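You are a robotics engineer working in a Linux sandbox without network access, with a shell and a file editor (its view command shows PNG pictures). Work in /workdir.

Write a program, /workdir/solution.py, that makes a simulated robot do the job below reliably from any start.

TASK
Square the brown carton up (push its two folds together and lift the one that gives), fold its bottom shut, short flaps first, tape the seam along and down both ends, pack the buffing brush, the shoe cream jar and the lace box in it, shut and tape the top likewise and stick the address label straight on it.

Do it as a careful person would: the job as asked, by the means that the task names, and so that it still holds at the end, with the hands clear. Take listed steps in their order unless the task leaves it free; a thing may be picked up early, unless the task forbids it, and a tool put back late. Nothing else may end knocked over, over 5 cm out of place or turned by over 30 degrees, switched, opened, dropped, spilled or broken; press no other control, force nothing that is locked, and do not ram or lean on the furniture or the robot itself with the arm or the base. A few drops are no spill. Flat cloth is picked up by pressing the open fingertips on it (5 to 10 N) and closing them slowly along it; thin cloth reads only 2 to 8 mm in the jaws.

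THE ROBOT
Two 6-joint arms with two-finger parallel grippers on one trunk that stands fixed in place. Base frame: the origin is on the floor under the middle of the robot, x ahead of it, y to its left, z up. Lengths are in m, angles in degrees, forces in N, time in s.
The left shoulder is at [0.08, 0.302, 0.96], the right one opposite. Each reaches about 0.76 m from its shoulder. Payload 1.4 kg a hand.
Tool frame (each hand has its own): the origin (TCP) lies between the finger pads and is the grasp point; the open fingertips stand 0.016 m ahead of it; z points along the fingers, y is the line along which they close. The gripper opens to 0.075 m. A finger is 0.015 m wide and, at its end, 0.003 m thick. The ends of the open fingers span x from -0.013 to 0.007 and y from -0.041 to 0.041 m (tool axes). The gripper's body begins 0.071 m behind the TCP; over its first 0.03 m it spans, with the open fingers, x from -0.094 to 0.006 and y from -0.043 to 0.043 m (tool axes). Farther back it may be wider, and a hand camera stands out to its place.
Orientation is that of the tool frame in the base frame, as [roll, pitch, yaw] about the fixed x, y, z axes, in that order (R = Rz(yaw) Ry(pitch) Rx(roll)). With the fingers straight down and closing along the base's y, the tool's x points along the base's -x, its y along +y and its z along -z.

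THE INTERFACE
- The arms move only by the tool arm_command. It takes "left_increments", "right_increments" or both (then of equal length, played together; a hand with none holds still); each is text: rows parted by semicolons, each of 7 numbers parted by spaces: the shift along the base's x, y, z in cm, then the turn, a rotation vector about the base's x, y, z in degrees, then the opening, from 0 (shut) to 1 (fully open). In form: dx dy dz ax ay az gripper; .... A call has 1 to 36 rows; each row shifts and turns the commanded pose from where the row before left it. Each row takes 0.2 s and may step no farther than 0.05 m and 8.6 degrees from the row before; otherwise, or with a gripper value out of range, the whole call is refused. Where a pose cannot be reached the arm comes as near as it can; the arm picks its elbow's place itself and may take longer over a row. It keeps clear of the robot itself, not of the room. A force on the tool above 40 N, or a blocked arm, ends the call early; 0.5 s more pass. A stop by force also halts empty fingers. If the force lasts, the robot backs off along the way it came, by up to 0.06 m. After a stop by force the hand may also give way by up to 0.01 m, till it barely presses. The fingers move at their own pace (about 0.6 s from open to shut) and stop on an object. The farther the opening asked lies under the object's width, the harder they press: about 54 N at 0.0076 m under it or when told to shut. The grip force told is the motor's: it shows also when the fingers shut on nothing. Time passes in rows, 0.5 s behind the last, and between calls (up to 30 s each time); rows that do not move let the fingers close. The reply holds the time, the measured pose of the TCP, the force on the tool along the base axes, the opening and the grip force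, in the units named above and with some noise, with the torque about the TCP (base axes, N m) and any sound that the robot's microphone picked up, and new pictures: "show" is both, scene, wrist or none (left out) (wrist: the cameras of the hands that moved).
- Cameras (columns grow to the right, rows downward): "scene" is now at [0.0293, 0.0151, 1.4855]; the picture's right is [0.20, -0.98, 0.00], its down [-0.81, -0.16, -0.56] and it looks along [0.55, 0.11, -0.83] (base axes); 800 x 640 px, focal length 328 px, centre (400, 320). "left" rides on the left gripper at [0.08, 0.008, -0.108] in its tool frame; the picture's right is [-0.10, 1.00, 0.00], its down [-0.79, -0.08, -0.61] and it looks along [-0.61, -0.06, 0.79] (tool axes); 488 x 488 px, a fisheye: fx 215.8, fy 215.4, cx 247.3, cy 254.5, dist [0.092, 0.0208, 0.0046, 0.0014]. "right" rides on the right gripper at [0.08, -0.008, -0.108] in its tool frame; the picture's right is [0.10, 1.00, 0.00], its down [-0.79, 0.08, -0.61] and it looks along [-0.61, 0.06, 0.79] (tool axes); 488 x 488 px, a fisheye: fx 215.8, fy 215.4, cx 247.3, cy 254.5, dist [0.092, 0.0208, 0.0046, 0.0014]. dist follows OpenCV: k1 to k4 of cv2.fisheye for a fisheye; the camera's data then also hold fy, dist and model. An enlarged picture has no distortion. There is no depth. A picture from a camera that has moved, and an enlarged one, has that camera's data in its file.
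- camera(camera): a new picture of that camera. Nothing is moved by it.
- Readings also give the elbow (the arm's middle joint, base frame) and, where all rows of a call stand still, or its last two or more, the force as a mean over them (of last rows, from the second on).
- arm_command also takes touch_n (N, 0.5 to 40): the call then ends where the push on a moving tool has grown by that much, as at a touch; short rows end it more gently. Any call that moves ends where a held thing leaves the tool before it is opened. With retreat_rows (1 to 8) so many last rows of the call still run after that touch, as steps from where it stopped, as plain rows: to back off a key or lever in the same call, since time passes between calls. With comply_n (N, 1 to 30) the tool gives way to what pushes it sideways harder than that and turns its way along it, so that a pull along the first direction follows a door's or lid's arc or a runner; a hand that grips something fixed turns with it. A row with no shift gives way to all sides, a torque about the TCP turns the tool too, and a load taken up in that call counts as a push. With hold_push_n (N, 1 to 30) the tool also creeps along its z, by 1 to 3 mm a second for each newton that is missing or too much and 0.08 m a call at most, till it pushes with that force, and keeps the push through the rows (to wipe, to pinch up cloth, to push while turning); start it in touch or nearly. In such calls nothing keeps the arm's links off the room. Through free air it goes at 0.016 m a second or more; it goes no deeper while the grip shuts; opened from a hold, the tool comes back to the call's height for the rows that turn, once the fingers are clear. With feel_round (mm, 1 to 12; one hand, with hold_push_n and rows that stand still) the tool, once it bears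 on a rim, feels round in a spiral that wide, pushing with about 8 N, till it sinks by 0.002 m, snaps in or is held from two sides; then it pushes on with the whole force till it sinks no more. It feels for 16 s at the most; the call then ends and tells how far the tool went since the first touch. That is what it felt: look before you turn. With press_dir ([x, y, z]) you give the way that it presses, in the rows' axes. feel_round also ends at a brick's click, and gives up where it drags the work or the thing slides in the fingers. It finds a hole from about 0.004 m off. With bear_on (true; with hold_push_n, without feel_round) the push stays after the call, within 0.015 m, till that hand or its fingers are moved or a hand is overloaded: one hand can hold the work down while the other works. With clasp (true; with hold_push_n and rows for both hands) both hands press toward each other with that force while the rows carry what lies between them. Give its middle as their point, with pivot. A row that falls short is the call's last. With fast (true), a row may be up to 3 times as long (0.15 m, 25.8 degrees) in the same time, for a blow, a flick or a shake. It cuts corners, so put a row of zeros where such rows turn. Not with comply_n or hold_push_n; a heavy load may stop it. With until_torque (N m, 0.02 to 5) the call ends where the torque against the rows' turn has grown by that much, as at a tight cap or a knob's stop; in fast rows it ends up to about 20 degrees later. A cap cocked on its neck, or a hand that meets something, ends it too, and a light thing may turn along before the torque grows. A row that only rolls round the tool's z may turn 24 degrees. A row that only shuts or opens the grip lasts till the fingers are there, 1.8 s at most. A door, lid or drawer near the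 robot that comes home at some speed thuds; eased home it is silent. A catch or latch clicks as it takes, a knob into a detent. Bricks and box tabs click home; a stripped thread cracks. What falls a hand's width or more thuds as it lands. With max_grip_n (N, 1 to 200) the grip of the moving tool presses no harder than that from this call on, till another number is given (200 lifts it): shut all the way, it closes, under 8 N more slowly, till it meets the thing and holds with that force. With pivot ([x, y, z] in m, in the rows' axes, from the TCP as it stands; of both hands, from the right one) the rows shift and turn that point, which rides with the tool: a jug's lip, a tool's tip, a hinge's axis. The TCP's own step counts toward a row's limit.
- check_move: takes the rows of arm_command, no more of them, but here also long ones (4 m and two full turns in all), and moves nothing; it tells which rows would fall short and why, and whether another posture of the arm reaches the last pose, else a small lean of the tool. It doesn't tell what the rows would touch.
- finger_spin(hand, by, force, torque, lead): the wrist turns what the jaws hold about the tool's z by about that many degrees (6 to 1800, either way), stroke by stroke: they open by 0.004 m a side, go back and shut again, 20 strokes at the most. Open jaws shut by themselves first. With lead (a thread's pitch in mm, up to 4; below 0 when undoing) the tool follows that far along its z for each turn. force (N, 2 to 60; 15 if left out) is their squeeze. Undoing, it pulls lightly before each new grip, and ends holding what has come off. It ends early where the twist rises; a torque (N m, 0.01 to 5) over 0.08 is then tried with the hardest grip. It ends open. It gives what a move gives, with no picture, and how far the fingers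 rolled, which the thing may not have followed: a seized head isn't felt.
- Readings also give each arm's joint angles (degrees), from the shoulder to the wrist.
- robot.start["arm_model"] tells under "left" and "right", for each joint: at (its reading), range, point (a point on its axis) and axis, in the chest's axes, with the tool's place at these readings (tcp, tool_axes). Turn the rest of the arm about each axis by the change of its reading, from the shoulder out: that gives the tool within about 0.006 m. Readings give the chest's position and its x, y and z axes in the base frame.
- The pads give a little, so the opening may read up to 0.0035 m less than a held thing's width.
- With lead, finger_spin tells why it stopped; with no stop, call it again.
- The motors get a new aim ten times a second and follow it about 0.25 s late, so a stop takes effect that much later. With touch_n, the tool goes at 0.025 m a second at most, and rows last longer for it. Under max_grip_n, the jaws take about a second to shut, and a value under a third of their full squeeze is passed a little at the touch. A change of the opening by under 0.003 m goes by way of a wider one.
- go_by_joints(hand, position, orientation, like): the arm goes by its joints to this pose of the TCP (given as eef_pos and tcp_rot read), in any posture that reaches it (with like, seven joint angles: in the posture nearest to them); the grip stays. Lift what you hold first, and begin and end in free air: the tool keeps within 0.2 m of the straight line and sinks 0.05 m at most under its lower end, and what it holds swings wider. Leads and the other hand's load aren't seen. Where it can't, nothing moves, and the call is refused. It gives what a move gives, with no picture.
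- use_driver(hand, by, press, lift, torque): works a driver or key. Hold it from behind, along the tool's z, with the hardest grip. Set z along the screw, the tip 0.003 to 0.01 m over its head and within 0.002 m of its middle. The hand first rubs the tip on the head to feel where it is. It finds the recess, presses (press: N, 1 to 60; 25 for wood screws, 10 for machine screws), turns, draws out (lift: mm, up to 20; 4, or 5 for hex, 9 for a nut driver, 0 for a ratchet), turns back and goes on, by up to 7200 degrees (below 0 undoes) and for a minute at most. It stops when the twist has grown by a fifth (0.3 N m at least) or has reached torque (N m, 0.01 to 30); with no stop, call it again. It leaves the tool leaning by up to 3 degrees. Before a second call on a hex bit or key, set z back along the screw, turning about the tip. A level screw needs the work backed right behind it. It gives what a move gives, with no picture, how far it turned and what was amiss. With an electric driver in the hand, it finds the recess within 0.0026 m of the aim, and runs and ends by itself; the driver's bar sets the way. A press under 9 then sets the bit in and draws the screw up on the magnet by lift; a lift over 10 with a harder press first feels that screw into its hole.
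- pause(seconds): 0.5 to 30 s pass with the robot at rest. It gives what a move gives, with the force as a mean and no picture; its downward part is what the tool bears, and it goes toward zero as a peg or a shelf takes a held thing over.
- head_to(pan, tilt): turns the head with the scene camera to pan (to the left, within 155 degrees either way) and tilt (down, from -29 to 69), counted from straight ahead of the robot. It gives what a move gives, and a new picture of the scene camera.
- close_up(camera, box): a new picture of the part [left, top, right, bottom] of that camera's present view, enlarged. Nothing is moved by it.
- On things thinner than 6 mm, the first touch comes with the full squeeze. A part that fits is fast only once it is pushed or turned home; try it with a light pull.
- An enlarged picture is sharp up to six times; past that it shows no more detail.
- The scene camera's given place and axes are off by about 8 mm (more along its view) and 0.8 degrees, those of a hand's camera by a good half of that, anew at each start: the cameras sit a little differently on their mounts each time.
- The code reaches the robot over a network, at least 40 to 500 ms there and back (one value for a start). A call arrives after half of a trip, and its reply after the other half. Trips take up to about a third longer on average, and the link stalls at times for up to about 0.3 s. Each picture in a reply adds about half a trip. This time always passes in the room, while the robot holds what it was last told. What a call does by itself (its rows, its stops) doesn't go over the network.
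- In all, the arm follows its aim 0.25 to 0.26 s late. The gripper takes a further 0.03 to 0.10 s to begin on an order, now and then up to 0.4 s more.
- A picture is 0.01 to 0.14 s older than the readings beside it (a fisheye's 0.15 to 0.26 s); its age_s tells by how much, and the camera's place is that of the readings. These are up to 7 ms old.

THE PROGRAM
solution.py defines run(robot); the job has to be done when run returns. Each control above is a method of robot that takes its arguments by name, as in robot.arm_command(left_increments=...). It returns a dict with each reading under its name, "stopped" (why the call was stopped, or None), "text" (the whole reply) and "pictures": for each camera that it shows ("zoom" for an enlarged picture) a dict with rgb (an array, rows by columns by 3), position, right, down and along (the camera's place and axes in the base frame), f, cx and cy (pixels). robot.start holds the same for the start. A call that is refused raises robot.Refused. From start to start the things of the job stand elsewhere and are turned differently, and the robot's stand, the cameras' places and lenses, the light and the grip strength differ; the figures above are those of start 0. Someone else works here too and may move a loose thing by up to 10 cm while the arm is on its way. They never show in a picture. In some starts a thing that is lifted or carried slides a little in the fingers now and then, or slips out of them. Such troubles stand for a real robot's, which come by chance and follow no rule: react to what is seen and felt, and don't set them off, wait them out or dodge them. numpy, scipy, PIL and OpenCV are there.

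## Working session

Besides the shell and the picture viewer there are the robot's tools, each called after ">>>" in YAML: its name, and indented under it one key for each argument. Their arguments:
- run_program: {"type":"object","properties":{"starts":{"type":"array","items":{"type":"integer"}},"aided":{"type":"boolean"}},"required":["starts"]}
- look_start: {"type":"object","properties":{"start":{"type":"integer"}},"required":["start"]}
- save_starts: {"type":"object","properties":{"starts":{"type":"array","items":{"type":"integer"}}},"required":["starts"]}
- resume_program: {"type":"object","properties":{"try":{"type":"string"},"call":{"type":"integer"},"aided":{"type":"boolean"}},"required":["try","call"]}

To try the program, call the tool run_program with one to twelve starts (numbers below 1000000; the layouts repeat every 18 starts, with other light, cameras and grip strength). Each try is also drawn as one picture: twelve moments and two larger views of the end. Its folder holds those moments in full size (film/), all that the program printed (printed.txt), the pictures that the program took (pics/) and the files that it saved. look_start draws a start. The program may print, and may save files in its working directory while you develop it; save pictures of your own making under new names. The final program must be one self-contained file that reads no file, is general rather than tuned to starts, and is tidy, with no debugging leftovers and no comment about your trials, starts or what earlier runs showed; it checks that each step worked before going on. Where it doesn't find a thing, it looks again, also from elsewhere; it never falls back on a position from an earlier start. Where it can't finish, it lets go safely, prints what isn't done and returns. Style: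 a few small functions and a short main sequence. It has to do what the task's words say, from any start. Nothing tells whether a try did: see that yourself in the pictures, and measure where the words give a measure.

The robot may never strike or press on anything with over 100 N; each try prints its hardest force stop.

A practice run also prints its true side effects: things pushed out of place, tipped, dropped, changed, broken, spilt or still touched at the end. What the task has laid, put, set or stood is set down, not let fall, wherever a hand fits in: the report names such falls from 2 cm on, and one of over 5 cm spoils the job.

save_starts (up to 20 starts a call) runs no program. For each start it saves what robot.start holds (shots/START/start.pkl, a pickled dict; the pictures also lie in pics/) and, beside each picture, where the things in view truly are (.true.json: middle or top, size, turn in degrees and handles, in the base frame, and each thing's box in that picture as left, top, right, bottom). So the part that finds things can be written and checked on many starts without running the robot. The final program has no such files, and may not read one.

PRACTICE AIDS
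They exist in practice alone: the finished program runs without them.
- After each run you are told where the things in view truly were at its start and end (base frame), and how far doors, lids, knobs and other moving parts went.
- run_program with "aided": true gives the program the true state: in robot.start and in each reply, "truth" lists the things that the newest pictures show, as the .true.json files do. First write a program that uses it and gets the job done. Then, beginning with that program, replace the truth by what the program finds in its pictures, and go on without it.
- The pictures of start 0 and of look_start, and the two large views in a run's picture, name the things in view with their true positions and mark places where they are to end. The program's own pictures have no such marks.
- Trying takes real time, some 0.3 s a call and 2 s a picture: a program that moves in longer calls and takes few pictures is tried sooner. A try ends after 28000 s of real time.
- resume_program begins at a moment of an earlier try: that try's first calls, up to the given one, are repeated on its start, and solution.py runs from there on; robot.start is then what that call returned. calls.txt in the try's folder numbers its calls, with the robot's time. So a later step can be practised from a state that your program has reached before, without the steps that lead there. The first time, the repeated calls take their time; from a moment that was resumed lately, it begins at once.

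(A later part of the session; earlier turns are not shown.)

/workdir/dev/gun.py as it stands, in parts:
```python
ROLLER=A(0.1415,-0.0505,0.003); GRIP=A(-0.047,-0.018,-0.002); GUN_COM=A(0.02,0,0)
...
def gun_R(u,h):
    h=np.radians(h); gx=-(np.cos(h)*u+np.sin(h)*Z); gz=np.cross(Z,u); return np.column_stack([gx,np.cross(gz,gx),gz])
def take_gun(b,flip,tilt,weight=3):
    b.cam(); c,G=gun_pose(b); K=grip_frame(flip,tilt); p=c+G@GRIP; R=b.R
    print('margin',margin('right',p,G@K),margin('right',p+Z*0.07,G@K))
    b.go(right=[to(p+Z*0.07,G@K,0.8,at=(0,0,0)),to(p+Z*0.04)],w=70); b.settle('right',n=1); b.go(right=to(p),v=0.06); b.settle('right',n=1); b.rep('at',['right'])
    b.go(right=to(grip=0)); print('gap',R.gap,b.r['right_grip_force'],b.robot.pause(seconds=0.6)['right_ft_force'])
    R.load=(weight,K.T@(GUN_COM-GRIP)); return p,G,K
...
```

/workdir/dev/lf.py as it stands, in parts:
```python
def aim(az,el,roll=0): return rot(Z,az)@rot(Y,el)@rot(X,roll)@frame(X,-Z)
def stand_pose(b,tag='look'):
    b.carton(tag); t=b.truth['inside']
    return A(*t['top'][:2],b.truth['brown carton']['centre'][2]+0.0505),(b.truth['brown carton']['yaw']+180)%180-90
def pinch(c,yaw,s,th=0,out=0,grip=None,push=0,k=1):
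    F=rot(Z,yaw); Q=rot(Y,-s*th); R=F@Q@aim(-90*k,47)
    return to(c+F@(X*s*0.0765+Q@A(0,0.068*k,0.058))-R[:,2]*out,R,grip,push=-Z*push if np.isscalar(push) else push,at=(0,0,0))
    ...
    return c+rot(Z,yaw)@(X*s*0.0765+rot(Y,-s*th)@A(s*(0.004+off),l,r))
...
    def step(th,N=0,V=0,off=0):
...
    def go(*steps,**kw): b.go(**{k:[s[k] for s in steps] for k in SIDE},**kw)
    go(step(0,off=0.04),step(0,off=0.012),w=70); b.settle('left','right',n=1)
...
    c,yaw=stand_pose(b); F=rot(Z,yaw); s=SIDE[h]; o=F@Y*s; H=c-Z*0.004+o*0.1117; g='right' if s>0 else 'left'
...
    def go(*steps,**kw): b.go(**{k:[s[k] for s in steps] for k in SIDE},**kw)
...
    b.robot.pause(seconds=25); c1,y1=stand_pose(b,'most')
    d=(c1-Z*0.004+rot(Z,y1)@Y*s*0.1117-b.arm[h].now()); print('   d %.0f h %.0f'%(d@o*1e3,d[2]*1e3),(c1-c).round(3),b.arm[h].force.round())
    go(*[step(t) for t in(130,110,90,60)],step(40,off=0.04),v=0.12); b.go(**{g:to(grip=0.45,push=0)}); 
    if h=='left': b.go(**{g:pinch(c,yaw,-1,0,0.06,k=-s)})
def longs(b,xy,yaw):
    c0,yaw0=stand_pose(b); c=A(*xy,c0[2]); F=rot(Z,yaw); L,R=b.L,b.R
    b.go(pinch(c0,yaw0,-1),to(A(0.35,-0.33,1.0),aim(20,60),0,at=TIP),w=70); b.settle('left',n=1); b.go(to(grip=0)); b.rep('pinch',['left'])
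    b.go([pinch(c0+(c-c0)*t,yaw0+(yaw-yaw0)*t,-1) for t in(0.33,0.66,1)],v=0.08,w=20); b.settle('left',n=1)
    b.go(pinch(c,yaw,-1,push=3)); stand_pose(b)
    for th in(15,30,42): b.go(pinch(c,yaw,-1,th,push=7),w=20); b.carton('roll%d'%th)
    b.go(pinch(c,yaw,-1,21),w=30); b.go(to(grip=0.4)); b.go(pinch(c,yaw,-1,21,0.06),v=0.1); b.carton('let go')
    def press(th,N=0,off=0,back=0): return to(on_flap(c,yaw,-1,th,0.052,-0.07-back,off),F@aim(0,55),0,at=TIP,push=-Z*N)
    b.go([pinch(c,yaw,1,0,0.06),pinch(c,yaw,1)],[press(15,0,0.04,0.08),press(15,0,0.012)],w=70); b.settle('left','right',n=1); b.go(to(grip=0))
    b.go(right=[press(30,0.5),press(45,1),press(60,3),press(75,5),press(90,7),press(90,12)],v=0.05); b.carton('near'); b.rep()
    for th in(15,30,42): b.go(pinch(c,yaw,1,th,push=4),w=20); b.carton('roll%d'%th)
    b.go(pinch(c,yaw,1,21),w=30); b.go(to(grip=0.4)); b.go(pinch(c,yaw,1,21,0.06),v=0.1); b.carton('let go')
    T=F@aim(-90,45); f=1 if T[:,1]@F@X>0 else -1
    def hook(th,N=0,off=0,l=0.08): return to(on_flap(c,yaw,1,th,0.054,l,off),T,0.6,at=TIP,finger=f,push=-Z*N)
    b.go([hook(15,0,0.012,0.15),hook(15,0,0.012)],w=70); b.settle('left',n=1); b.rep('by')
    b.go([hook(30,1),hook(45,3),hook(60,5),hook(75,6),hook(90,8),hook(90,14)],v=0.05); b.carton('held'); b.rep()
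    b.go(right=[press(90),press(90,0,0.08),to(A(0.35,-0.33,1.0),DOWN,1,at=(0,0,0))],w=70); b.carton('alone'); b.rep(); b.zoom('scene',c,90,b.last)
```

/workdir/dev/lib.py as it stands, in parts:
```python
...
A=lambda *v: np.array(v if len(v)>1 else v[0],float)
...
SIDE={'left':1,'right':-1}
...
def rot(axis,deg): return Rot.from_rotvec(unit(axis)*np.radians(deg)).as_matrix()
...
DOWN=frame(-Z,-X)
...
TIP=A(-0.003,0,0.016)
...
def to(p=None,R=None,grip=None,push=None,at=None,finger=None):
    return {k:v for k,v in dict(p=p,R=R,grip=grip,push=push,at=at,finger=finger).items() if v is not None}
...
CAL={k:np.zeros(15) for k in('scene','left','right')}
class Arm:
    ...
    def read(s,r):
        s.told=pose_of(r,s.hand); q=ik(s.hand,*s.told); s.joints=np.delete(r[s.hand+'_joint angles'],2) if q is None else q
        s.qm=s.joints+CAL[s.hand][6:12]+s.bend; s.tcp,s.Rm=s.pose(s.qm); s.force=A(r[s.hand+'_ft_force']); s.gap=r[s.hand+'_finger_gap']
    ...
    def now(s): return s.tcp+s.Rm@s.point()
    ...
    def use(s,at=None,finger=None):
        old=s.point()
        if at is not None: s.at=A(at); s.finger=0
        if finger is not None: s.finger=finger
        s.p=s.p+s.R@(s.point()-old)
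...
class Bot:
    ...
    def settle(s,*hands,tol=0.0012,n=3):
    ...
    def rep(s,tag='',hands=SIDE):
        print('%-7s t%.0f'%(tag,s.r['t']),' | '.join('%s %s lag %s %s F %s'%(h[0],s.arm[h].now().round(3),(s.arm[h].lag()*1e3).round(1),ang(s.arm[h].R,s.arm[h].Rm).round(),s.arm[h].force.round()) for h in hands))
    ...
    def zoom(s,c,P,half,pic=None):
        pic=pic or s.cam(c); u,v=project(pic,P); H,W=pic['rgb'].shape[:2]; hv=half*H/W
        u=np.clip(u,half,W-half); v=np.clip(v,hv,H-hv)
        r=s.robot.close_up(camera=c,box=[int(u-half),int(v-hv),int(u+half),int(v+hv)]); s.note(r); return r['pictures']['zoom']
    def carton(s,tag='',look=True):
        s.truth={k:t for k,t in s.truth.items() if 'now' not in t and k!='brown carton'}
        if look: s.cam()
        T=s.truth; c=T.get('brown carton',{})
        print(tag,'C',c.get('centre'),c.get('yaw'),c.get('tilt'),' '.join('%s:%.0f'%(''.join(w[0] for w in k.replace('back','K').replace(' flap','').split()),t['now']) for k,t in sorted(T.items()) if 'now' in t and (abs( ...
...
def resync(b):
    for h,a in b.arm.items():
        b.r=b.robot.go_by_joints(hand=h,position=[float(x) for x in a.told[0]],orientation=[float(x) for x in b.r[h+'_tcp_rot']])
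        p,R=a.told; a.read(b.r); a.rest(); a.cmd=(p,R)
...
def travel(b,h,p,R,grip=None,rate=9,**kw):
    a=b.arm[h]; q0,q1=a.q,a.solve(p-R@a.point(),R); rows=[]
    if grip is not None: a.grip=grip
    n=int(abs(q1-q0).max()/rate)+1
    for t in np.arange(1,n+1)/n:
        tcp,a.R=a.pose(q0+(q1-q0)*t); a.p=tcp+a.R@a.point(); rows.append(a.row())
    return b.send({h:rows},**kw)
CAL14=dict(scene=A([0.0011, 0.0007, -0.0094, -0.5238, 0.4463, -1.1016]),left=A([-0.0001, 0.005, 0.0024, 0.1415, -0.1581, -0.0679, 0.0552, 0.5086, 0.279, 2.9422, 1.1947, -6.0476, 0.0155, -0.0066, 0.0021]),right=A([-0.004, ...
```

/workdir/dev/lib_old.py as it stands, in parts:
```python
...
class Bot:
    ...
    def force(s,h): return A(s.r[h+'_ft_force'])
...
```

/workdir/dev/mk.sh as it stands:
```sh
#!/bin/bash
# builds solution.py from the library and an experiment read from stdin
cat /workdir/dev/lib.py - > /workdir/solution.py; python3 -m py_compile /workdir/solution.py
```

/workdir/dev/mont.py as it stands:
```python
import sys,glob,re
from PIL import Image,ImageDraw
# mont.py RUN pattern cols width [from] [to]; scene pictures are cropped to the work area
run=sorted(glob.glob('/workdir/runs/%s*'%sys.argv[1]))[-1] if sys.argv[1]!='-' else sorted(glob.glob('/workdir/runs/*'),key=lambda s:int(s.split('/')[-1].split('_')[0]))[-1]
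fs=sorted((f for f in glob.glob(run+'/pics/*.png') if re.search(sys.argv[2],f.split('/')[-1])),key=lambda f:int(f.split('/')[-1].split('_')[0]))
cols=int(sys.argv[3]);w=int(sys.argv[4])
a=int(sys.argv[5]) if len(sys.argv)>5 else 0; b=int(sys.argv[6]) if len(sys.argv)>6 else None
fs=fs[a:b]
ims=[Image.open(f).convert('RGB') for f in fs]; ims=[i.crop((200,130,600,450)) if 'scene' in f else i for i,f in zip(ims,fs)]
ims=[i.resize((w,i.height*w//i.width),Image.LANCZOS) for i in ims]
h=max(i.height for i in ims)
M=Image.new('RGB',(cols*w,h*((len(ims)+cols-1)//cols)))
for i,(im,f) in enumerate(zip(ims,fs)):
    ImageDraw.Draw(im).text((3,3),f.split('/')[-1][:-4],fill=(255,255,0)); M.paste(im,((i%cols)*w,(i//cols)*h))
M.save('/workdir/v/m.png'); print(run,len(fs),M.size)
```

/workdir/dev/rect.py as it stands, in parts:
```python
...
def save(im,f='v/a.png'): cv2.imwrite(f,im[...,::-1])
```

```bash
cd /workdir; python3 - <<'E'
s=open('dev/lf.py').read()
a=s.index("def short"); e=s.index("def longs")
s=s[:a]+'''def on_short(c,yaw,s,th,N=0,V=0,off=0,r=0.052):
    F=rot(Z,yaw); o=F@Y*s; t=np.radians(th); e=np.cos(t)*Z-o*np.sin(t); n=o*np.cos(t)+Z*np.sin(t)
    return to(c-Z*0.004+o*0.1117+e*r+n*(0.005+off),F@aim(-s*90,np.interp(th,(0,60,120),(35,55,72))),0,at=TIP,push=-n*N-Z*V)
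def crease(b,h,force=5.5):
    c,yaw=stand_pose(b); F=rot(Z,yaw); s=SIDE[h]; o=F@Y*s; g='right' if s>0 else 'left'
    def step(th,N=0,V=0,off=0):
        return {h:on_short(c,yaw,s,th,N,V,off),g:to(c-Z*0.03-o*(0.1157+off),F@aim(s*90,35),0,at=TIP,push=o*N*max(np.cos(np.radians(th)),0))}
    def go(*steps,**kw): b.go(**{k:[s[k] for s in steps] for k in SIDE},**kw)
    go(step(0,off=0.04),step(0,off=0.012),w=70); b.settle('left','right',n=1)
    go(step(0),step(5,force,2),step(15,force,2),step(30,3,2.5),step(45,2,2),step(60,1,2),step(75,0,2),step(90,0,2),step(100,0,2),v=0.05)
    go(*[step(t) for t in(90,70,50)],step(30,off=0.04),v=0.12); b.carton('free')
def deep(b,h):
    c,yaw=stand_pose(b); F=rot(Z,yaw); s=SIDE[h]; o=F@Y*s; H=c-Z*0.004+o*0.1117; g='right' if s>0 else 'left'
    def step(th,N=0,off=0,r=0.052): return {h:on_short(c,yaw,s,th,N,0,off,r),g:pinch(c,yaw,-1,push=o*N*np.cos(np.radians(th))-Z*2,k=-s)}
    def go(*steps,**kw): b.go(**{k:[s[k] for s in steps] for k in SIDE},**kw)
    b.go(**{h:[step(30,off=0.04)[h],step(45,off=0.01)[h]],g:[pinch(c,yaw,-1,0,0.06,0.45,k=-s),pinch(c,yaw,-1,k=-s)]},w=70); b.settle('left','right',n=1); b.go(**{g:to(grip=0)}); b.rep('by')
    go(step(60,1),step(75,2),step(90,2),step(105,2),step(120,2),step(132,2,r=0.055),step(141,3,r=0.057),v=0.05)
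    b.robot.pause(seconds=25); c1,y1=stand_pose(b,'most')
    d=(c1-Z*0.004+rot(Z,y1)@Y*s*0.1117-b.arm[h].now()); print('   d %.0f h %.0f'%(d@o*1e3,d[2]*1e3),(c1-c).round(3),b.arm[h].force.round())
    go(*[step(t) for t in(130,110,90,60)],step(40,off=0.04),v=0.12); b.go(**{g:to(grip=0.45,push=0)}); 
    if h=='left': b.go(**{g:pinch(c,yaw,-1,0,0.06,k=-s)})
'''+s[e:]
open('dev/lf.py','w').write(s)
E
(cat dev/lf.py; cat <<'E'
def run(robot):
    CAL.update(CAL14); b=Bot(robot); resync(b)
    deep(b,'left'); deep(b,'right'); longs(b,(0.43,-0.06),27)
E
) | dev/mk.sh
```

```text
(no output)
```

>>> resume_program:
  try: "045_start14"
  call: 96
  aided: true

```text
start 14: the program ran to its end; ended at 290 s after 61 calls; force stops 0; side effects: care carton back bottom is still touched; care carton front bottom is still touched; picture: runs/050_start14/film.png
truly, at the start (base frame, m): buffing brush middle [0.392, 0.166, 0.757], turned -3.0 degrees; brown carton inside top [0.372, -0.023, 0.818], turned -85.0 degrees; shoe cream jar middle [0.402, -0.534, 0.76], turned -166.0 degrees; lace box middle [0.396, 0.291, 0.752], turned 132.0 degrees; address label middle [0.518, 0.237, 0.815], turned -98.0 degrees; brown carton back bottom flap middle [0.341, -0.176, 0.751], turned to 0.0 degrees (shut 90.0, open 0.0); brown carton front bottom flap middle [0.328, -0.027, 0.742], turned to 0.0 degrees (shut 90.0, open 0.0); brown carton left bottom flap middle [0.329, 0.009, 0.748], turned to 0.0 degrees (shut 90.0, open 0.0); brown carton back wall middle [0.429, -0.169, 0.751], turned to 178.0 degrees (shut 90.0, open 0.0); brown carton left wall middle [0.413, 0.016, 0.748], turned to 2.0 degrees (shut 90.0, open 0.0); brown carton back top flap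 middle [0.518, -0.161, 0.751], turned to 0.0 degrees (shut 90.0, open 0.0); brown carton front top flap middle [0.505, -0.012, 0.742], turned to 0.0 degrees (shut 90.0, open 0.0); brown carton left top flap middle [0.498, 0.023, 0.748], turned to 0.0 degrees (shut 90.0, open 0.0); label feeder middle [0.543, 0.233, 0.777], turned -98.0 degrees; red tape gun middle [0.556, -0.381, 0.769], turned 8.0 degrees; leaflet middle [0.736, -0.05, 0.873], turned -89.0 degrees
truly, at the end (base frame, m): brown carton middle [0.368, -0.094, 0.866], turned -62.0 degrees; buffing brush middle [0.359, 0.426, 0.757], turned -6.0 degrees; brown carton inside top [0.436, -0.057, 0.911], turned -62.0 degrees; shoe cream jar middle [0.401, -0.534, 0.76], turned -166.0 degrees; lace box middle [0.396, 0.291, 0.752], turned 132.0 degrees; address label middle [0.516, 0.245, 0.815], turned -102.0 degrees; brown carton left bottom flap middle [0.401, 0.007, 0.913], turned to 90.7 degrees (shut 90.0, open 0.0); brown carton left wall middle [0.383, 0.041, 0.866], turned to 89.3 degrees (shut 90.0, open 0.0); brown carton front bottom flap middle [0.402, -0.076, 0.917], turned to 90.3 degrees (shut 90.0, open 0.0); brown carton back bottom flap middle [0.47, -0.04, 0.917], turned to 90.4 degrees (shut 90.0, open 0.0); brown carton back wall middle [0.504, -0.022, 0.866], turned to 90.7 degrees (shut 90.0, open 0.0); brown carton left top flap middle [0.383, 0.04, 0.781], turned to 0.8 degrees (shut 90.0, open 0.0); brown carton right bottom flap middle [0.471, -0.123, 0.913], turned to 90.8 degrees (shut 90.0, open 0.0); brown carton front top flap middle [0.368, -0.094, 0.778], turned to -0.7 degrees (shut 90.0, open 0.0); brown carton right wall middle [0.489, -0.156, 0.866], turned to 89.3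 degrees (shut 90.0, open 0.0); brown carton right top flap middle [0.489, -0.157, 0.782], turned to -0.0 degrees (shut 90.0, open 0.0)
truly, parts that move: brown carton back bottom flap turns from 90 (shut) to 0 (open) degrees: 0 at the start, 0 to 90.4 on the way, 90.4 at the end; brown carton front bottom flap turns from 90 (shut) to 0 (open) degrees: 0 at the start, -1 to 90.4 on the way, 90.3 at the end; brown carton left bottom flap turns from 90 (shut) to 0 (open) degrees: 0 at the start, 0 to 140.4 on the way, 90.7 at the end; brown carton back wall turns from 90 (shut) to 0 (open) degrees: 178 at the start, 86.6 to 178 on the way, 90.7 at the end; brown carton left wall turns from 90 (shut) to 0 (open) degrees: 2 at the start, 2 to 93.4 on the way, 89.3 at the end; brown carton back top flap turns from 90 (shut) to 0 (open) degrees: 0 at the start, 0 to 1.3 on the way, 1.3 at the end; brown carton front top flap turns from 90 (shut) to 0 (open) degrees: 0 at the start, -0.8 to 0.8 on the way, -0.7 at the end; brown carton left top flap turns from 90 (shut) to 0 (open) degrees: 0 at the start, 0 to 0.9 on the way, 0.8 at the end
look C [0.335, -0.029, 0.866] -95.0 90 Kt:1 Kw:92 lb:54 lw:88 rb:55 rw:88
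by      t162 l [0.422 0.048 0.96 ] lag [-2.1  1.4  0.4] [0. 0. 0.] F [-3.  1. -2.] | r [ 0.329 -0.098  0.973] lag [0.5 0.6 1.5] [ 0. -0.  0.] F [-1. -1.  1.]
most C [0.333, -0.028, 0.866] -95.0 90 Kt:1 Kw:87 lb:140 lw:93 rb:55 rw:93
   d 46 h 36 [-0.002  0.001  0.   ] [ 2. -3.  3.]
look C [0.333, -0.028, 0.866] -95.0 90 Kw:90 lb:85 lw:90 rb:55 rw:90
by      t202 l [0.338 0.04  0.971] lag [ 1.3 -0.9  3.8] [-0. -0. -0.] F [ 4. -0.  1.] | r [ 0.403 -0.119  0.959] lag [-0.4 -1.5  1.1] [-0.  0. -0.] F [-2. -0. -2.]
most C [0.33, -0.028, 0.866] -95.0 90 Kt:1 Kw:93 lb:85 lw:87 rb:146 rw:87
   d 41 h 39 [-0.003  0.001  0.   ] [2. 4. 4.]
look C [0.33, -0.028, 0.866] -95.0 90 Kw:93 lb:85 lw:87 rb:97 rw:87
pinch   t242 l [0.334 0.042 0.972] lag [ 3.1 -1.6  2.2] [-0. -1.  0.] F [-1. -0.  0.]
look C [0.361, -0.096, 0.866] -63.0 90 Kw:93 lb:85 lw:87 rb:88 rw:87
roll15 C [0.361, -0.096, 0.866] -63.0 90 Kw:92 fb:13 lb:85 lw:88 rb:88 rw:88
roll30 C [0.362, -0.096, 0.867] -63.0 90 Kw:91 fb:28 lb:86 lw:89 rb:88 rw:89
roll42 C [0.363, -0.096, 0.866] -63.0 90 Kw:91 fb:41 lb:87 lw:89 rb:88 rw:89
let go C [0.364, -0.096, 0.866] -62.0 90 Kw:91 fb:18 lb:85 lw:89 rb:88 rw:89
near C [0.368, -0.094, 0.866] -62.0 90 Kb:1 Kt:1 Kw:90 fb:90 lb:90 lw:90 rb:90 rw:90
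        t266 l [0.474 0.037 0.976] lag [-6.2 -1.8 -2. ] [-0.  1. -1.] F [ 2. -1. -1.] | r [ 0.445 -0.131  0.928] lag [-4.6 -2.2 -7.7] [-0.  1. -0.] F [ 2.  1. 15.]
roll15 C [0.368, -0.094, 0.866] -62.0 90 Kb:15 Kw:90 fb:90 lb:90 lw:90 rb:90 rw:90
roll30 C [0.368, -0.094, 0.866] -62.0 90 Kb:30 Kw:90 fb:90 lb:90 lw:90 rb:90 rw:90
roll42 C [0.368, -0.094, 0.866] -62.0 90 Kb:42 Kw:90 fb:90 lb:90 lw:90 rb:90 rw:90
let go C [0.368, -0.094, 0.866] -62.0 90 Kb:19 Kt:1 Kw:91 fb:90 lb:90 lw:89 rb:90 rw:89
by      t281 l [0.463 0.045 0.971] lag [-0.2  1.3  2. ] [ 0. -0. -0.] F [-2.  1. -3.] | r [ 0.444 -0.131  0.928] lag [-4.4 -2.2 -7.4] [-0.  1. -0.] F [ 0. -1. 16.]
held C [0.368, -0.094, 0.866] -62.0 90 Kb:90 Kw:91 fb:90 lb:91 lw:89 rb:91 rw:89
        t284 l [0.423 0.018 0.926] lag [-9.6  3.5 -5.9] [ 1.  1. -1.] F [ 1.  0. 16.] | r [ 0.444 -0.131  0.928] lag [-4.1 -2.  -7.3] [-0.  1. -0.] F [-1. -0. 15.]
alone C [0.368, -0.094, 0.866] -62.0 90 Kb:90 Kt:1 Kw:91 fb:90 lb:91 lw:89 rb:91 rw:89
        t288 l [0.422 0.017 0.926] lag [-8.1  4.6 -5.9] [ 1.  1. -1.] F [ 1.  0. 15.] | r [ 0.347 -0.331  1.002] lag [ 3.2  1.1 -2.1] [0. 1. 0.] F [-5.  1. -2.]
```

```bash
cd /workdir; for r in 027 028 029 030 031; do echo $r $(ls runs/${r}_start14/pics | grep png | tr '\n' ' '); done; sed -n '/^def run/,$p' runs/030_start14/solution.py; tail -22 runs/030_start14/printed.txt; tail -3 runs/050_start14/calls.txt
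```

```text
027 049_scene.png 057_scene.png 059_scene.png 061_scene.png 063_scene.png 066_scene.png 068_scene.png
028 073_scene.png 076_scene.png 080_scene.png 082_scene.png 084_scene.png 085_zoom.png 087_scene.png 090_scene.png 092_scene.png 093_zoom.png
029 074_scene.png 077_scene.png 080_scene.png 082_scene.png 084_scene.png 085_left.png 086_right.png 088_scene.png 090_scene.png 091_left.png 092_right.png 094_scene.png 096_scene.png 098_scene.png
030 050_scene.png 054_scene.png 065_scene.png 066_right.png 070_scene.png 076_scene.png 086_scene.png 088_scene.png 089_zoom.png 090_right.png 093_scene.png 094_zoom.png 095_right.png
031 078_scene.png
def run(robot):
    b=Bot(robot); resync(b); b.go(right=to(A(0.3,-0.5,0.97)))
    p,G,K=take_gun(b,-1,15); b.go(right=to(p+Z*0.05),v=0.05); b.rep('lifted',['right']); r=robot.pause(seconds=1); print(r['right_ft_force'],r['right_wrist_torque']); b.cam(); gun_pose(b); b.cam('right')
    lay_gun(b,A(0.49,-0.42,p[2]),rot(Z,-103),K)
    b.go(right=to(R=rot(Z,-15)@DOWN),w=90)
    p,G,K=take_gun(b,1,10); b.go(right=to(p+Z*0.08),v=0.05); b.rep('lifted',['right']); b.cam(); gun_pose(b)
    u=rot(Z,112)@X; at=K.T@(ROLLER-GRIP)
    b.go(right=[to(A(0.42,-0.40,0.95),rot(Z,-150)@K),to(A(0.44,-0.33,1.1),gun_R(u,90)@K)]); b.R.use(at); b.rep('up',['right']); b.cam(); print(b.truth['red tape gun']); b.zoom('scene',b.R.now(),90,b.last); b.cam('right')
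    r=robot.pause(seconds=1); print(r['right_ft_force'],r['right_wrist_torque'])
    b.go(right=to(R=gun_R(u,45)@K)); b.rep('45',['right']); b.cam(); print(b.truth['red tape gun']); b.zoom('scene',b.R.now(),90,b.last); b.cam('right')
    r=robot.pause(seconds=1); print(r['right_ft_force'],r['right_wrist_torque'])
margin 53.735672494498786 41.75106922082367
at      t73 r [ 0.509 -0.403  0.765] lag [ 3.1 -2.   2.4] [-0. -1. -0.] F [-1.  0. -1.]
gap 0.0219 51.8 [0.0, 0.3, 0.9]
lifted  t78 r [ 0.505 -0.402  0.804] lag [ 7.  -3.  12.5] [-0. -2. -0.] F [ 3. -1. -7.]
[-0.3, 0.6, -5.4] [-0.13, 0.29, 0.0]
gun [0.552, -0.383, 0.807] 7.0 2
over    t86 r [ 0.488 -0.419  0.777] lag [ 1.9 -0.6  4.7] [-0. -1.  0.] F [-3.  0. -5.]
gun [0.492, -0.477, 0.779] -105.0 4
laid    t88 r [ 0.486 -0.422  0.765] lag [3.5 1.8 1.9] [ 1. -1. -0.] F [-1.  1.  4.]
gun [0.491, -0.479, 0.769] -105.0 0
margin 35.52707636551888 28.1074358260732
at      t103 r [ 0.48  -0.43   0.761] lag [6.2 0.6 5.8] [-0. -1. -0.] F [-3.  0.  0.]
gap 0.0219 52.2 [-1.8, 0.2, 0.4]
lifted  t109 r [ 0.481 -0.429  0.833] lag [ 4.4 -0.1 13.9] [-0. -2. -0.] F [-4.  1. -6.]
gun [0.483, -0.477, 0.839] -107.0 0
!! limit right [ -8.8594  38.1348  61.1998  89.3134  97.6305 -38.0294] [ 0.42 -0.4   0.95]
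up      t114 r [ 0.415 -0.3    0.901] lag [ 8.2 -1.9 10.1] [-1. -3.  0.] F [ 3.  1. -3.]
{'name': 'red tape gun', 'centre': [0.429, -0.348, 1.051], 'size': [0.307, 0.125, 0.058], 'yaw': 144.0, 'tilt': 88, 'foot_top_z': [0.894, 1.208], 'handles': [[0.426, -0.335, 1.146]]}
[3.2, -0.3, -1.9] [0.08, 0.06, -0.05]
45      t120 r [ 0.419 -0.302  0.897] lag [ 4.4  0.4 15. ] [ 1. -2.  0.] F [ 3. -1. -1.]
{'name': 'red tape gun', 'centre': [0.391, -0.242, 1.034], 'size': [0.307, 0.125, 0.058], 'yaw': -68.0, 'tilt': 90, 'foot_top_z': [0.879, 1.189], 'handles': [[0.362, -0.171, 1.091]]}
[-0.8, -2.0, -2.4] [0.27, 0.15, 0.05]
155 288.4 s arm_command
156 288.8 s camera
157 289.4 s close_up
```

```bash
cd /workdir; python3 -c "
from PIL import Image
fs=['runs/030_start14/pics/089_zoom.png','runs/030_start14/pics/094_zoom.png','runs/030_start14/pics/066_right.png','runs/050_start14/pics/157_zoom.png','runs/030_start14/pics/090_right.png','runs/030_start14/pics/095_right.png']
M=Image.new('RGB',(1800,1000))
for i,f in enumerate(fs):
    im=Image.open(f); im=im.resize((600,600*im.height//im.width)) if im.width>im.height else im.resize((500,500)); M.paste(im,(600*(i%3),500*(i//3)))
M.save('v/m.png')"
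```

```text
Traceback (most recent call last):
  File "<string>", line 6, in <module>
    im=Image.open(f); im=im.resize((600,600*im.height//im.width)) if im.width>im.height else im.resize((500,500)); M.paste(im,(600*(i%3),500*(i//3)))
FileNotFoundError: [Errno 2] No such file or directory: 'runs/050_start14/pics/157_zoom.png'
```

View /workdir/v/m.png

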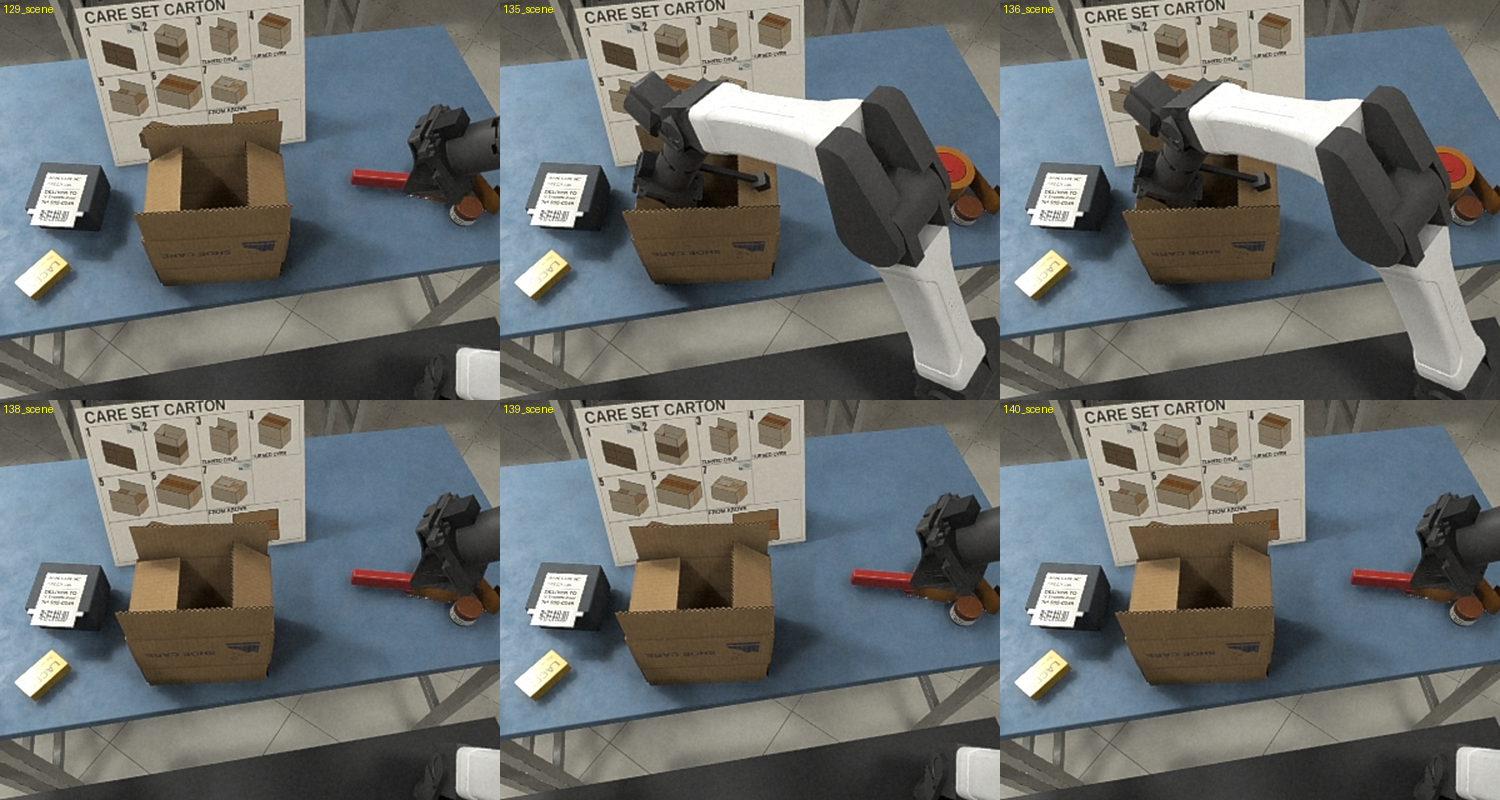

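```bash
cd /workdir; python3 -c "
from PIL import Image
import glob
fs=['runs/030_start14/pics/089_zoom.png','runs/030_start14/pics/094_zoom.png','runs/030_start14/pics/066_right.png',sorted(glob.glob('runs/050_start14/pics/*_zoom.png'))[-1],'runs/030_start14/pics/090_right.png','runs/030_start14/pics/095_right.png']
M=Image.new('RGB',(1800,1000))
for i,f in enumerate(fs):
    im=Image.open(f); im=im.resize((600,600*im.height//im.width)) if im.width>im.height else im.resize((500,500)); M.paste(im,(600*(i%3),500*(i//3)))
M.save('v/m.png')"
```

```text
(no output)
```

View /workdir/v/m.png

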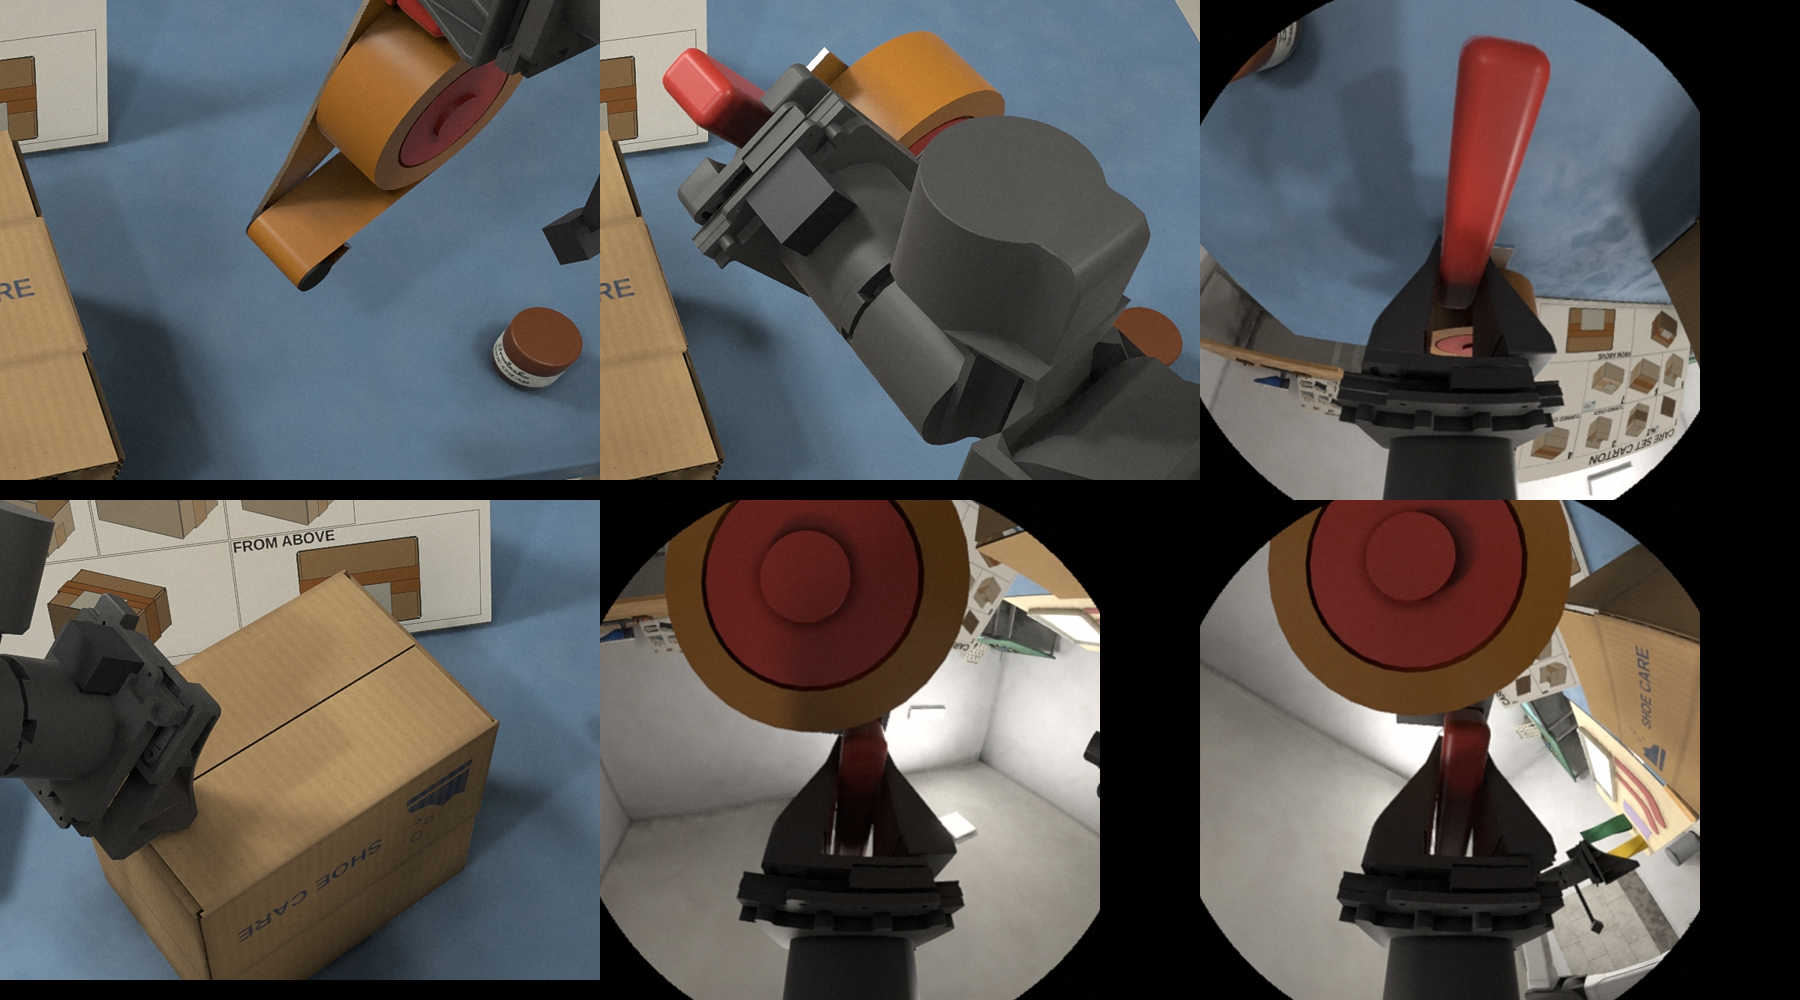

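```bash
cd /workdir; cat > dev/ta.py <<'E'
def fetch_gun(b,u):
    travel(b,'right',A(0.42,-0.43,0.93),DOWN,0.8)
    p,G,K=take_gun(b,1,10,4); b.go(right=to(p+Z*0.08),v=0.05)
    b.go(right=[to(A(0.42,-0.40,0.93),rot(Z,-150)@K),to(A(0.47,-0.30,1.07),gun_R(u,90)@K)]); b.R.use(K.T@(ROLLER-GRIP)); return K
def gun_truth(b,K):
    t=b.truth['red tape gun']; G=b.R.Rm@K.T; mine=b.R.tcp-G@GRIP; hd=A(t['handles'][0])-t['centre']
    print('gun err',((A(t['centre'])-mine)*1e3).round(),'handle in G',(G.T@hd*1e3).round())
def tape(b,c,yaw):
    F=rot(Z,yaw); u=F@Y; K=fetch_gun(b,u); R=b.R
    def at(l,h,e,pl=0,ph=0): return to(c+u*l+Z*h,gun_R(u,e)@K,push=u*pl+Z*ph)
    def show(tag,zoom=True):
        b.carton(tag); d=F.T@(R.now()-c); print('    roller',(d*1e3).round(),'F',(F.T@R.force).round(),[k for k in b.truth if 'tape' in k])
        if zoom: b.zoom('scene',R.now(),75,b.last)
    b.go(right=at(-0.15,-0.04,88)); b.settle('right'); show('by'); gun_truth(b,K)
    b.go(right=[at(-0.1256,-0.04,88),at(-0.1256,-0.04,88,4)],v=0.03); show('wall')
    b.go(right=[at(-0.1256,0,88,4),at(-0.1225,0.0105,88,3,-3),at(-0.113,0.014,88,0,-6)],v=0.03); show('edge')
    b.go(right=at(-0.04,0.014,85,0,-6),v=0.04); show('top')
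    b.go(to(push=0),v=0.05); b.go([to(b.L.p+Z*0.02+u*0.05),to(A(0.3,0.36,0.98))]); show('left off')
    b.go(right=at(0.04,0.014,65,0,-6),v=0.04); show('middle')
    b.go(right=at(0.113,0.014,45,0,-6),v=0.04); show('end')
    b.go(right=[at(0.1225,0.0105,45,-1,-3),at(0.1256,0,45,-2),at(0.1256,-0.055,45,-2)],v=0.03); show('down')
    for e in(55,65,75): b.go(right=at(0.1256+max(0,0.0235*np.sin(np.radians(e))-0.0115*np.cos(np.radians(e))-0.012),-0.055,e,-2),w=15); show('tilt%d'%e)
    b.go(right=at(0.16,-0.055,70),v=0.03); show('away')
E
(cat dev/lf.py dev/gun.py dev/ta.py; cat <<'E'
def run(robot):
    CAL.update(CAL14); b=Bot(robot); resync(b); c,yaw=stand_pose(b)
    b.L.use(TIP,0); b.go(to(c+rot(Z,yaw)@A(0,0.08,0.008),rot(Z,yaw)@aim(-90,45),push=-Z*16)); b.carton('held'); tape(b,c,yaw)
E
) | dev/mk.sh
```

```text
(no output)
```

>>> resume_program:
  try: "050_start14"
  call: 156
  aided: true

```text
start 14: the program ran to its end; ended at 361 s after 55 calls; force stops 0; side effects: care gun is still touched; picture: runs/051_start14/film.png
truly, at the start (base frame, m): buffing brush middle [0.392, 0.166, 0.757], turned -3.0 degrees; brown carton inside top [0.372, -0.023, 0.818], turned -85.0 degrees; shoe cream jar middle [0.402, -0.534, 0.76], turned -166.0 degrees; lace box middle [0.396, 0.291, 0.752], turned 132.0 degrees; address label middle [0.518, 0.237, 0.815], turned -98.0 degrees; brown carton back bottom flap middle [0.341, -0.176, 0.751], turned to 0.0 degrees (shut 90.0, open 0.0); brown carton front bottom flap middle [0.328, -0.027, 0.742], turned to 0.0 degrees (shut 90.0, open 0.0); brown carton left bottom flap middle [0.329, 0.009, 0.748], turned to 0.0 degrees (shut 90.0, open 0.0); brown carton back wall middle [0.429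, -0.169, 0.751], turned to 178.0 degrees (shut 90.0, open 0.0); brown carton left wall middle [0.413, 0.016, 0.748], turned to 2.0 degrees (shut 90.0, open 0.0); brown carton back top flap middle [0.518, -0.161, 0.751], turned to 0.0 degrees (shut 90.0, open 0.0); brown carton front top flap middle [0.505, -0.012, 0.742], turned to 0.0 degrees (shut 90.0, open 0.0); brown carton left top flap middle [0.498, 0.023, 0.748], turned to 0.0 degrees (shut 90.0, open 0.0); label feeder middle [0.543, 0.233, 0.777], turned -98.0 degrees; red tape gun middle [0.556, -0.381, 0.769], turned 8.0 degrees; leaflet middle [0.736, -0.05, 0.873], turned -89.0 degrees
truly, at the end (base frame, m): brown carton middle [0.272, 0.215, 0.864], turned -80.0 degrees; buffing brush middle [0.359, 0.426, 0.757], turned -6.0 degrees; brown carton inside top [0.346, 0.23, 0.911], turned -80.0 degrees; lace box middle [0.391, 0.375, 0.752], turned 168.0 degrees; address label middle [0.516, 0.245, 0.815], turned -102.0 degrees; red tape gun middle [0.365, 0.088, 1.0], turned -50.0 degrees; brown carton left bottom flap middle [0.332, 0.301, 0.913], turned to 87.8 degrees (shut 90.0, open 0.0); brown carton left wall middle [0.328, 0.338, 0.864], turned to 89.1 degrees (shut 90.0, open 0.0); brown carton right bottom flap middle [0.36, 0.157, 0.916], turned to 88.0 degrees (shut 90.0, open 0.0); brown carton front bottom flap middle [0.299, 0.222, 0.938], turned to 52.9 degrees (shut 90.0, open 0.0); brown carton back bottom flap middle [0.392, 0.237, 0.943], turned to 50.5 degrees (shut 90.0, open 0.0); brown carton right wall middle [0.368, 0.118, 0.869], turned to 89.1 degrees (shut 90.0, open 0.0); brown carton left top flap middle [0.331, 0.336, 0.779], turned to 0.8 degrees (shut 90.0, open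 0.0); brown carton back wall middle [0.424, 0.241, 0.869], turned to 90.9 degrees (shut 90.0, open 0.0); brown carton front top flap middle [0.276, 0.214, 0.775], turned to 0.1 degrees (shut 90.0, open 0.0); label feeder middle [0.542, 0.239, 0.777], turned -102.0 degrees
truly, parts that move: brown carton back bottom flap turns from 90 (shut) to 0 (open) degrees: 0 at the start, 0 to 90.4 on the way, 50.5 at the end; brown carton front bottom flap turns from 90 (shut) to 0 (open) degrees: 0 at the start, -1 to 90.4 on the way, 52.9 at the end; brown carton left bottom flap turns from 90 (shut) to 0 (open) degrees: 0 at the start, 0 to 140.4 on the way, 87.8 at the end; brown carton back wall turns from 90 (shut) to 0 (open) degrees: 178 at the start, 86.6 to 178 on the way, 90.9 at the end; brown carton left wall turns from 90 (shut) to 0 (open) degrees: 2 at the start, 2 to 93.4 on the way, 89.1 at the end; brown carton back top flap turns from 90 (shut) to 0 (open) degrees: 0 at the start, 0 to 1.3 on the way, 0.7 at the end; brown carton front top flap turns from 90 (shut) to 0 (open) degrees: 0 at the start, -0.8 to 0.8 on the way, 0.1 at the end; brown carton left top flap turns from 90 (shut) to 0 (open) degrees: 0 at the start, 0 to 0.9 on the way, 0.8 at the end
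look C [0.368, -0.094, 0.866] -62.0 90 Kb:78 Kt:1 Kw:91 fb:80 lb:89 lw:89 rb:89 rw:89
held C [0.366, -0.092, 0.868] -62.0 90 Kb:90 Kw:91 fb:90 lb:90 lw:89 rb:90 rw:89
gun [0.491, -0.479, 0.769] -105.0 0
margin 35.52707636551888 28.1074358260732
at      t304 r [ 0.486 -0.428  0.766] lag [ 0.2 -1.4  1.4] [ 0. -0. -0.] F [-5.  1.  0.]
gap 0.0219 52.1 [-1.8, -0.3, -0.4]
by C [0.366, -0.092, 0.869] -62.0 90 Kb:90 Kw:91 fb:90 lb:90 lw:89 rb:90
    roller [   2. -150.  -40.] F [ 2. -1. -2.] ['red tape gun']
gun err [ -3.   3. -11.] handle in G [-93. -19.   6.]
wall C [0.365, -0.089, 0.87] -62.0 90 Kb:90 Kw:91 fb:90 lb:90 lw:89 rb:90 rw:89
    roller [   6. -128.  -38.] F [ 3. -5. -3.] ['red tape gun']
edge C [0.364, -0.087, 0.872] -62.0 90 Kb:90 Kw:91 fb:90 lb:90 lw:89 rb:90
    roller [ -26. -120.  -22.] F [ 3. -3. -3.] ['red tape gun']
top C [0.361, -0.085, 0.874] -62.0 90 Kb:90 Kw:91 fb:90 lb:90 lw:89 rb:90 rw:89
    roller [ -36. -109.  -25.] F [ 1. -7. -2.] ['red tape gun']
   >> t333 ['heard: rip']
   >> t336 ['heard: snap']
left off C [0.317, 0.026, 0.866] -68.0 90 Kb:53 Kw:91 fb:53 lb:88 lw:89 rb:88 rw:89
    roller [-38. -45. -31.] F [ 3. -1. -2.] ['red tape gun']
middle C [0.297, 0.085, 0.866] -72.0 90 Kb:52 Kw:91 fb:53 lb:88 lw:89 rb:88 rw:89
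    roller [-27.  39. -30.] F [-3. -2. -3.] ['red tape gun']
end C [0.277, 0.197, 0.864] -79.0 88 Kb:51 Kw:91 fb:53 lb:88 lw:89 rb:88 rw:89
    roller [ -5. 124. -14.] F [-4. -5. -4.] ['red tape gun']
down C [0.273, 0.205, 0.864] -80.0 88 Kb:50 Kw:91 fb:53 lb:88 lw:89 rb:88 rw:89
    roller [ -6. 110. -49.] F [ 1.  1. -2.] ['red tape gun']
tilt55 C [0.273, 0.205, 0.864] -80.0 88 Kb:50 Kw:91 fb:53 lb:88 lw:89 rb:88 rw:89
    roller [ -3. 108. -56.] F [ 2.  3. -6.] ['red tape gun']
tilt65 C [0.273, 0.205, 0.864] -80.0 88 Kb:50 Kw:91 fb:53 lb:88 lw:89 rb:88 rw:89
    roller [ -2. 111. -56.] F [ 3.  3. -3.] ['red tape gun']
tilt75 C [0.273, 0.205, 0.864] -80.0 88 Kb:50 Kw:91 fb:53 lb:88 lw:89 rb:88 rw:89
    roller [ -2. 112. -58.] F [ 4.  4. -4.] ['red tape gun']
away C [0.272, 0.215, 0.864] -80.0 88 Kb:50 Kw:91 fb:53 lb:88 lw:89 rb:88 rw:89
    roller [  2. 162. -53.] F [-1. -1. -4.] ['red tape gun']
```

```bash
cd /workdir; python3 dev/mont.py 051 zoom 3 600 0 6
```

```text
/workdir/runs/051_start14 6 (1800, 960)
```

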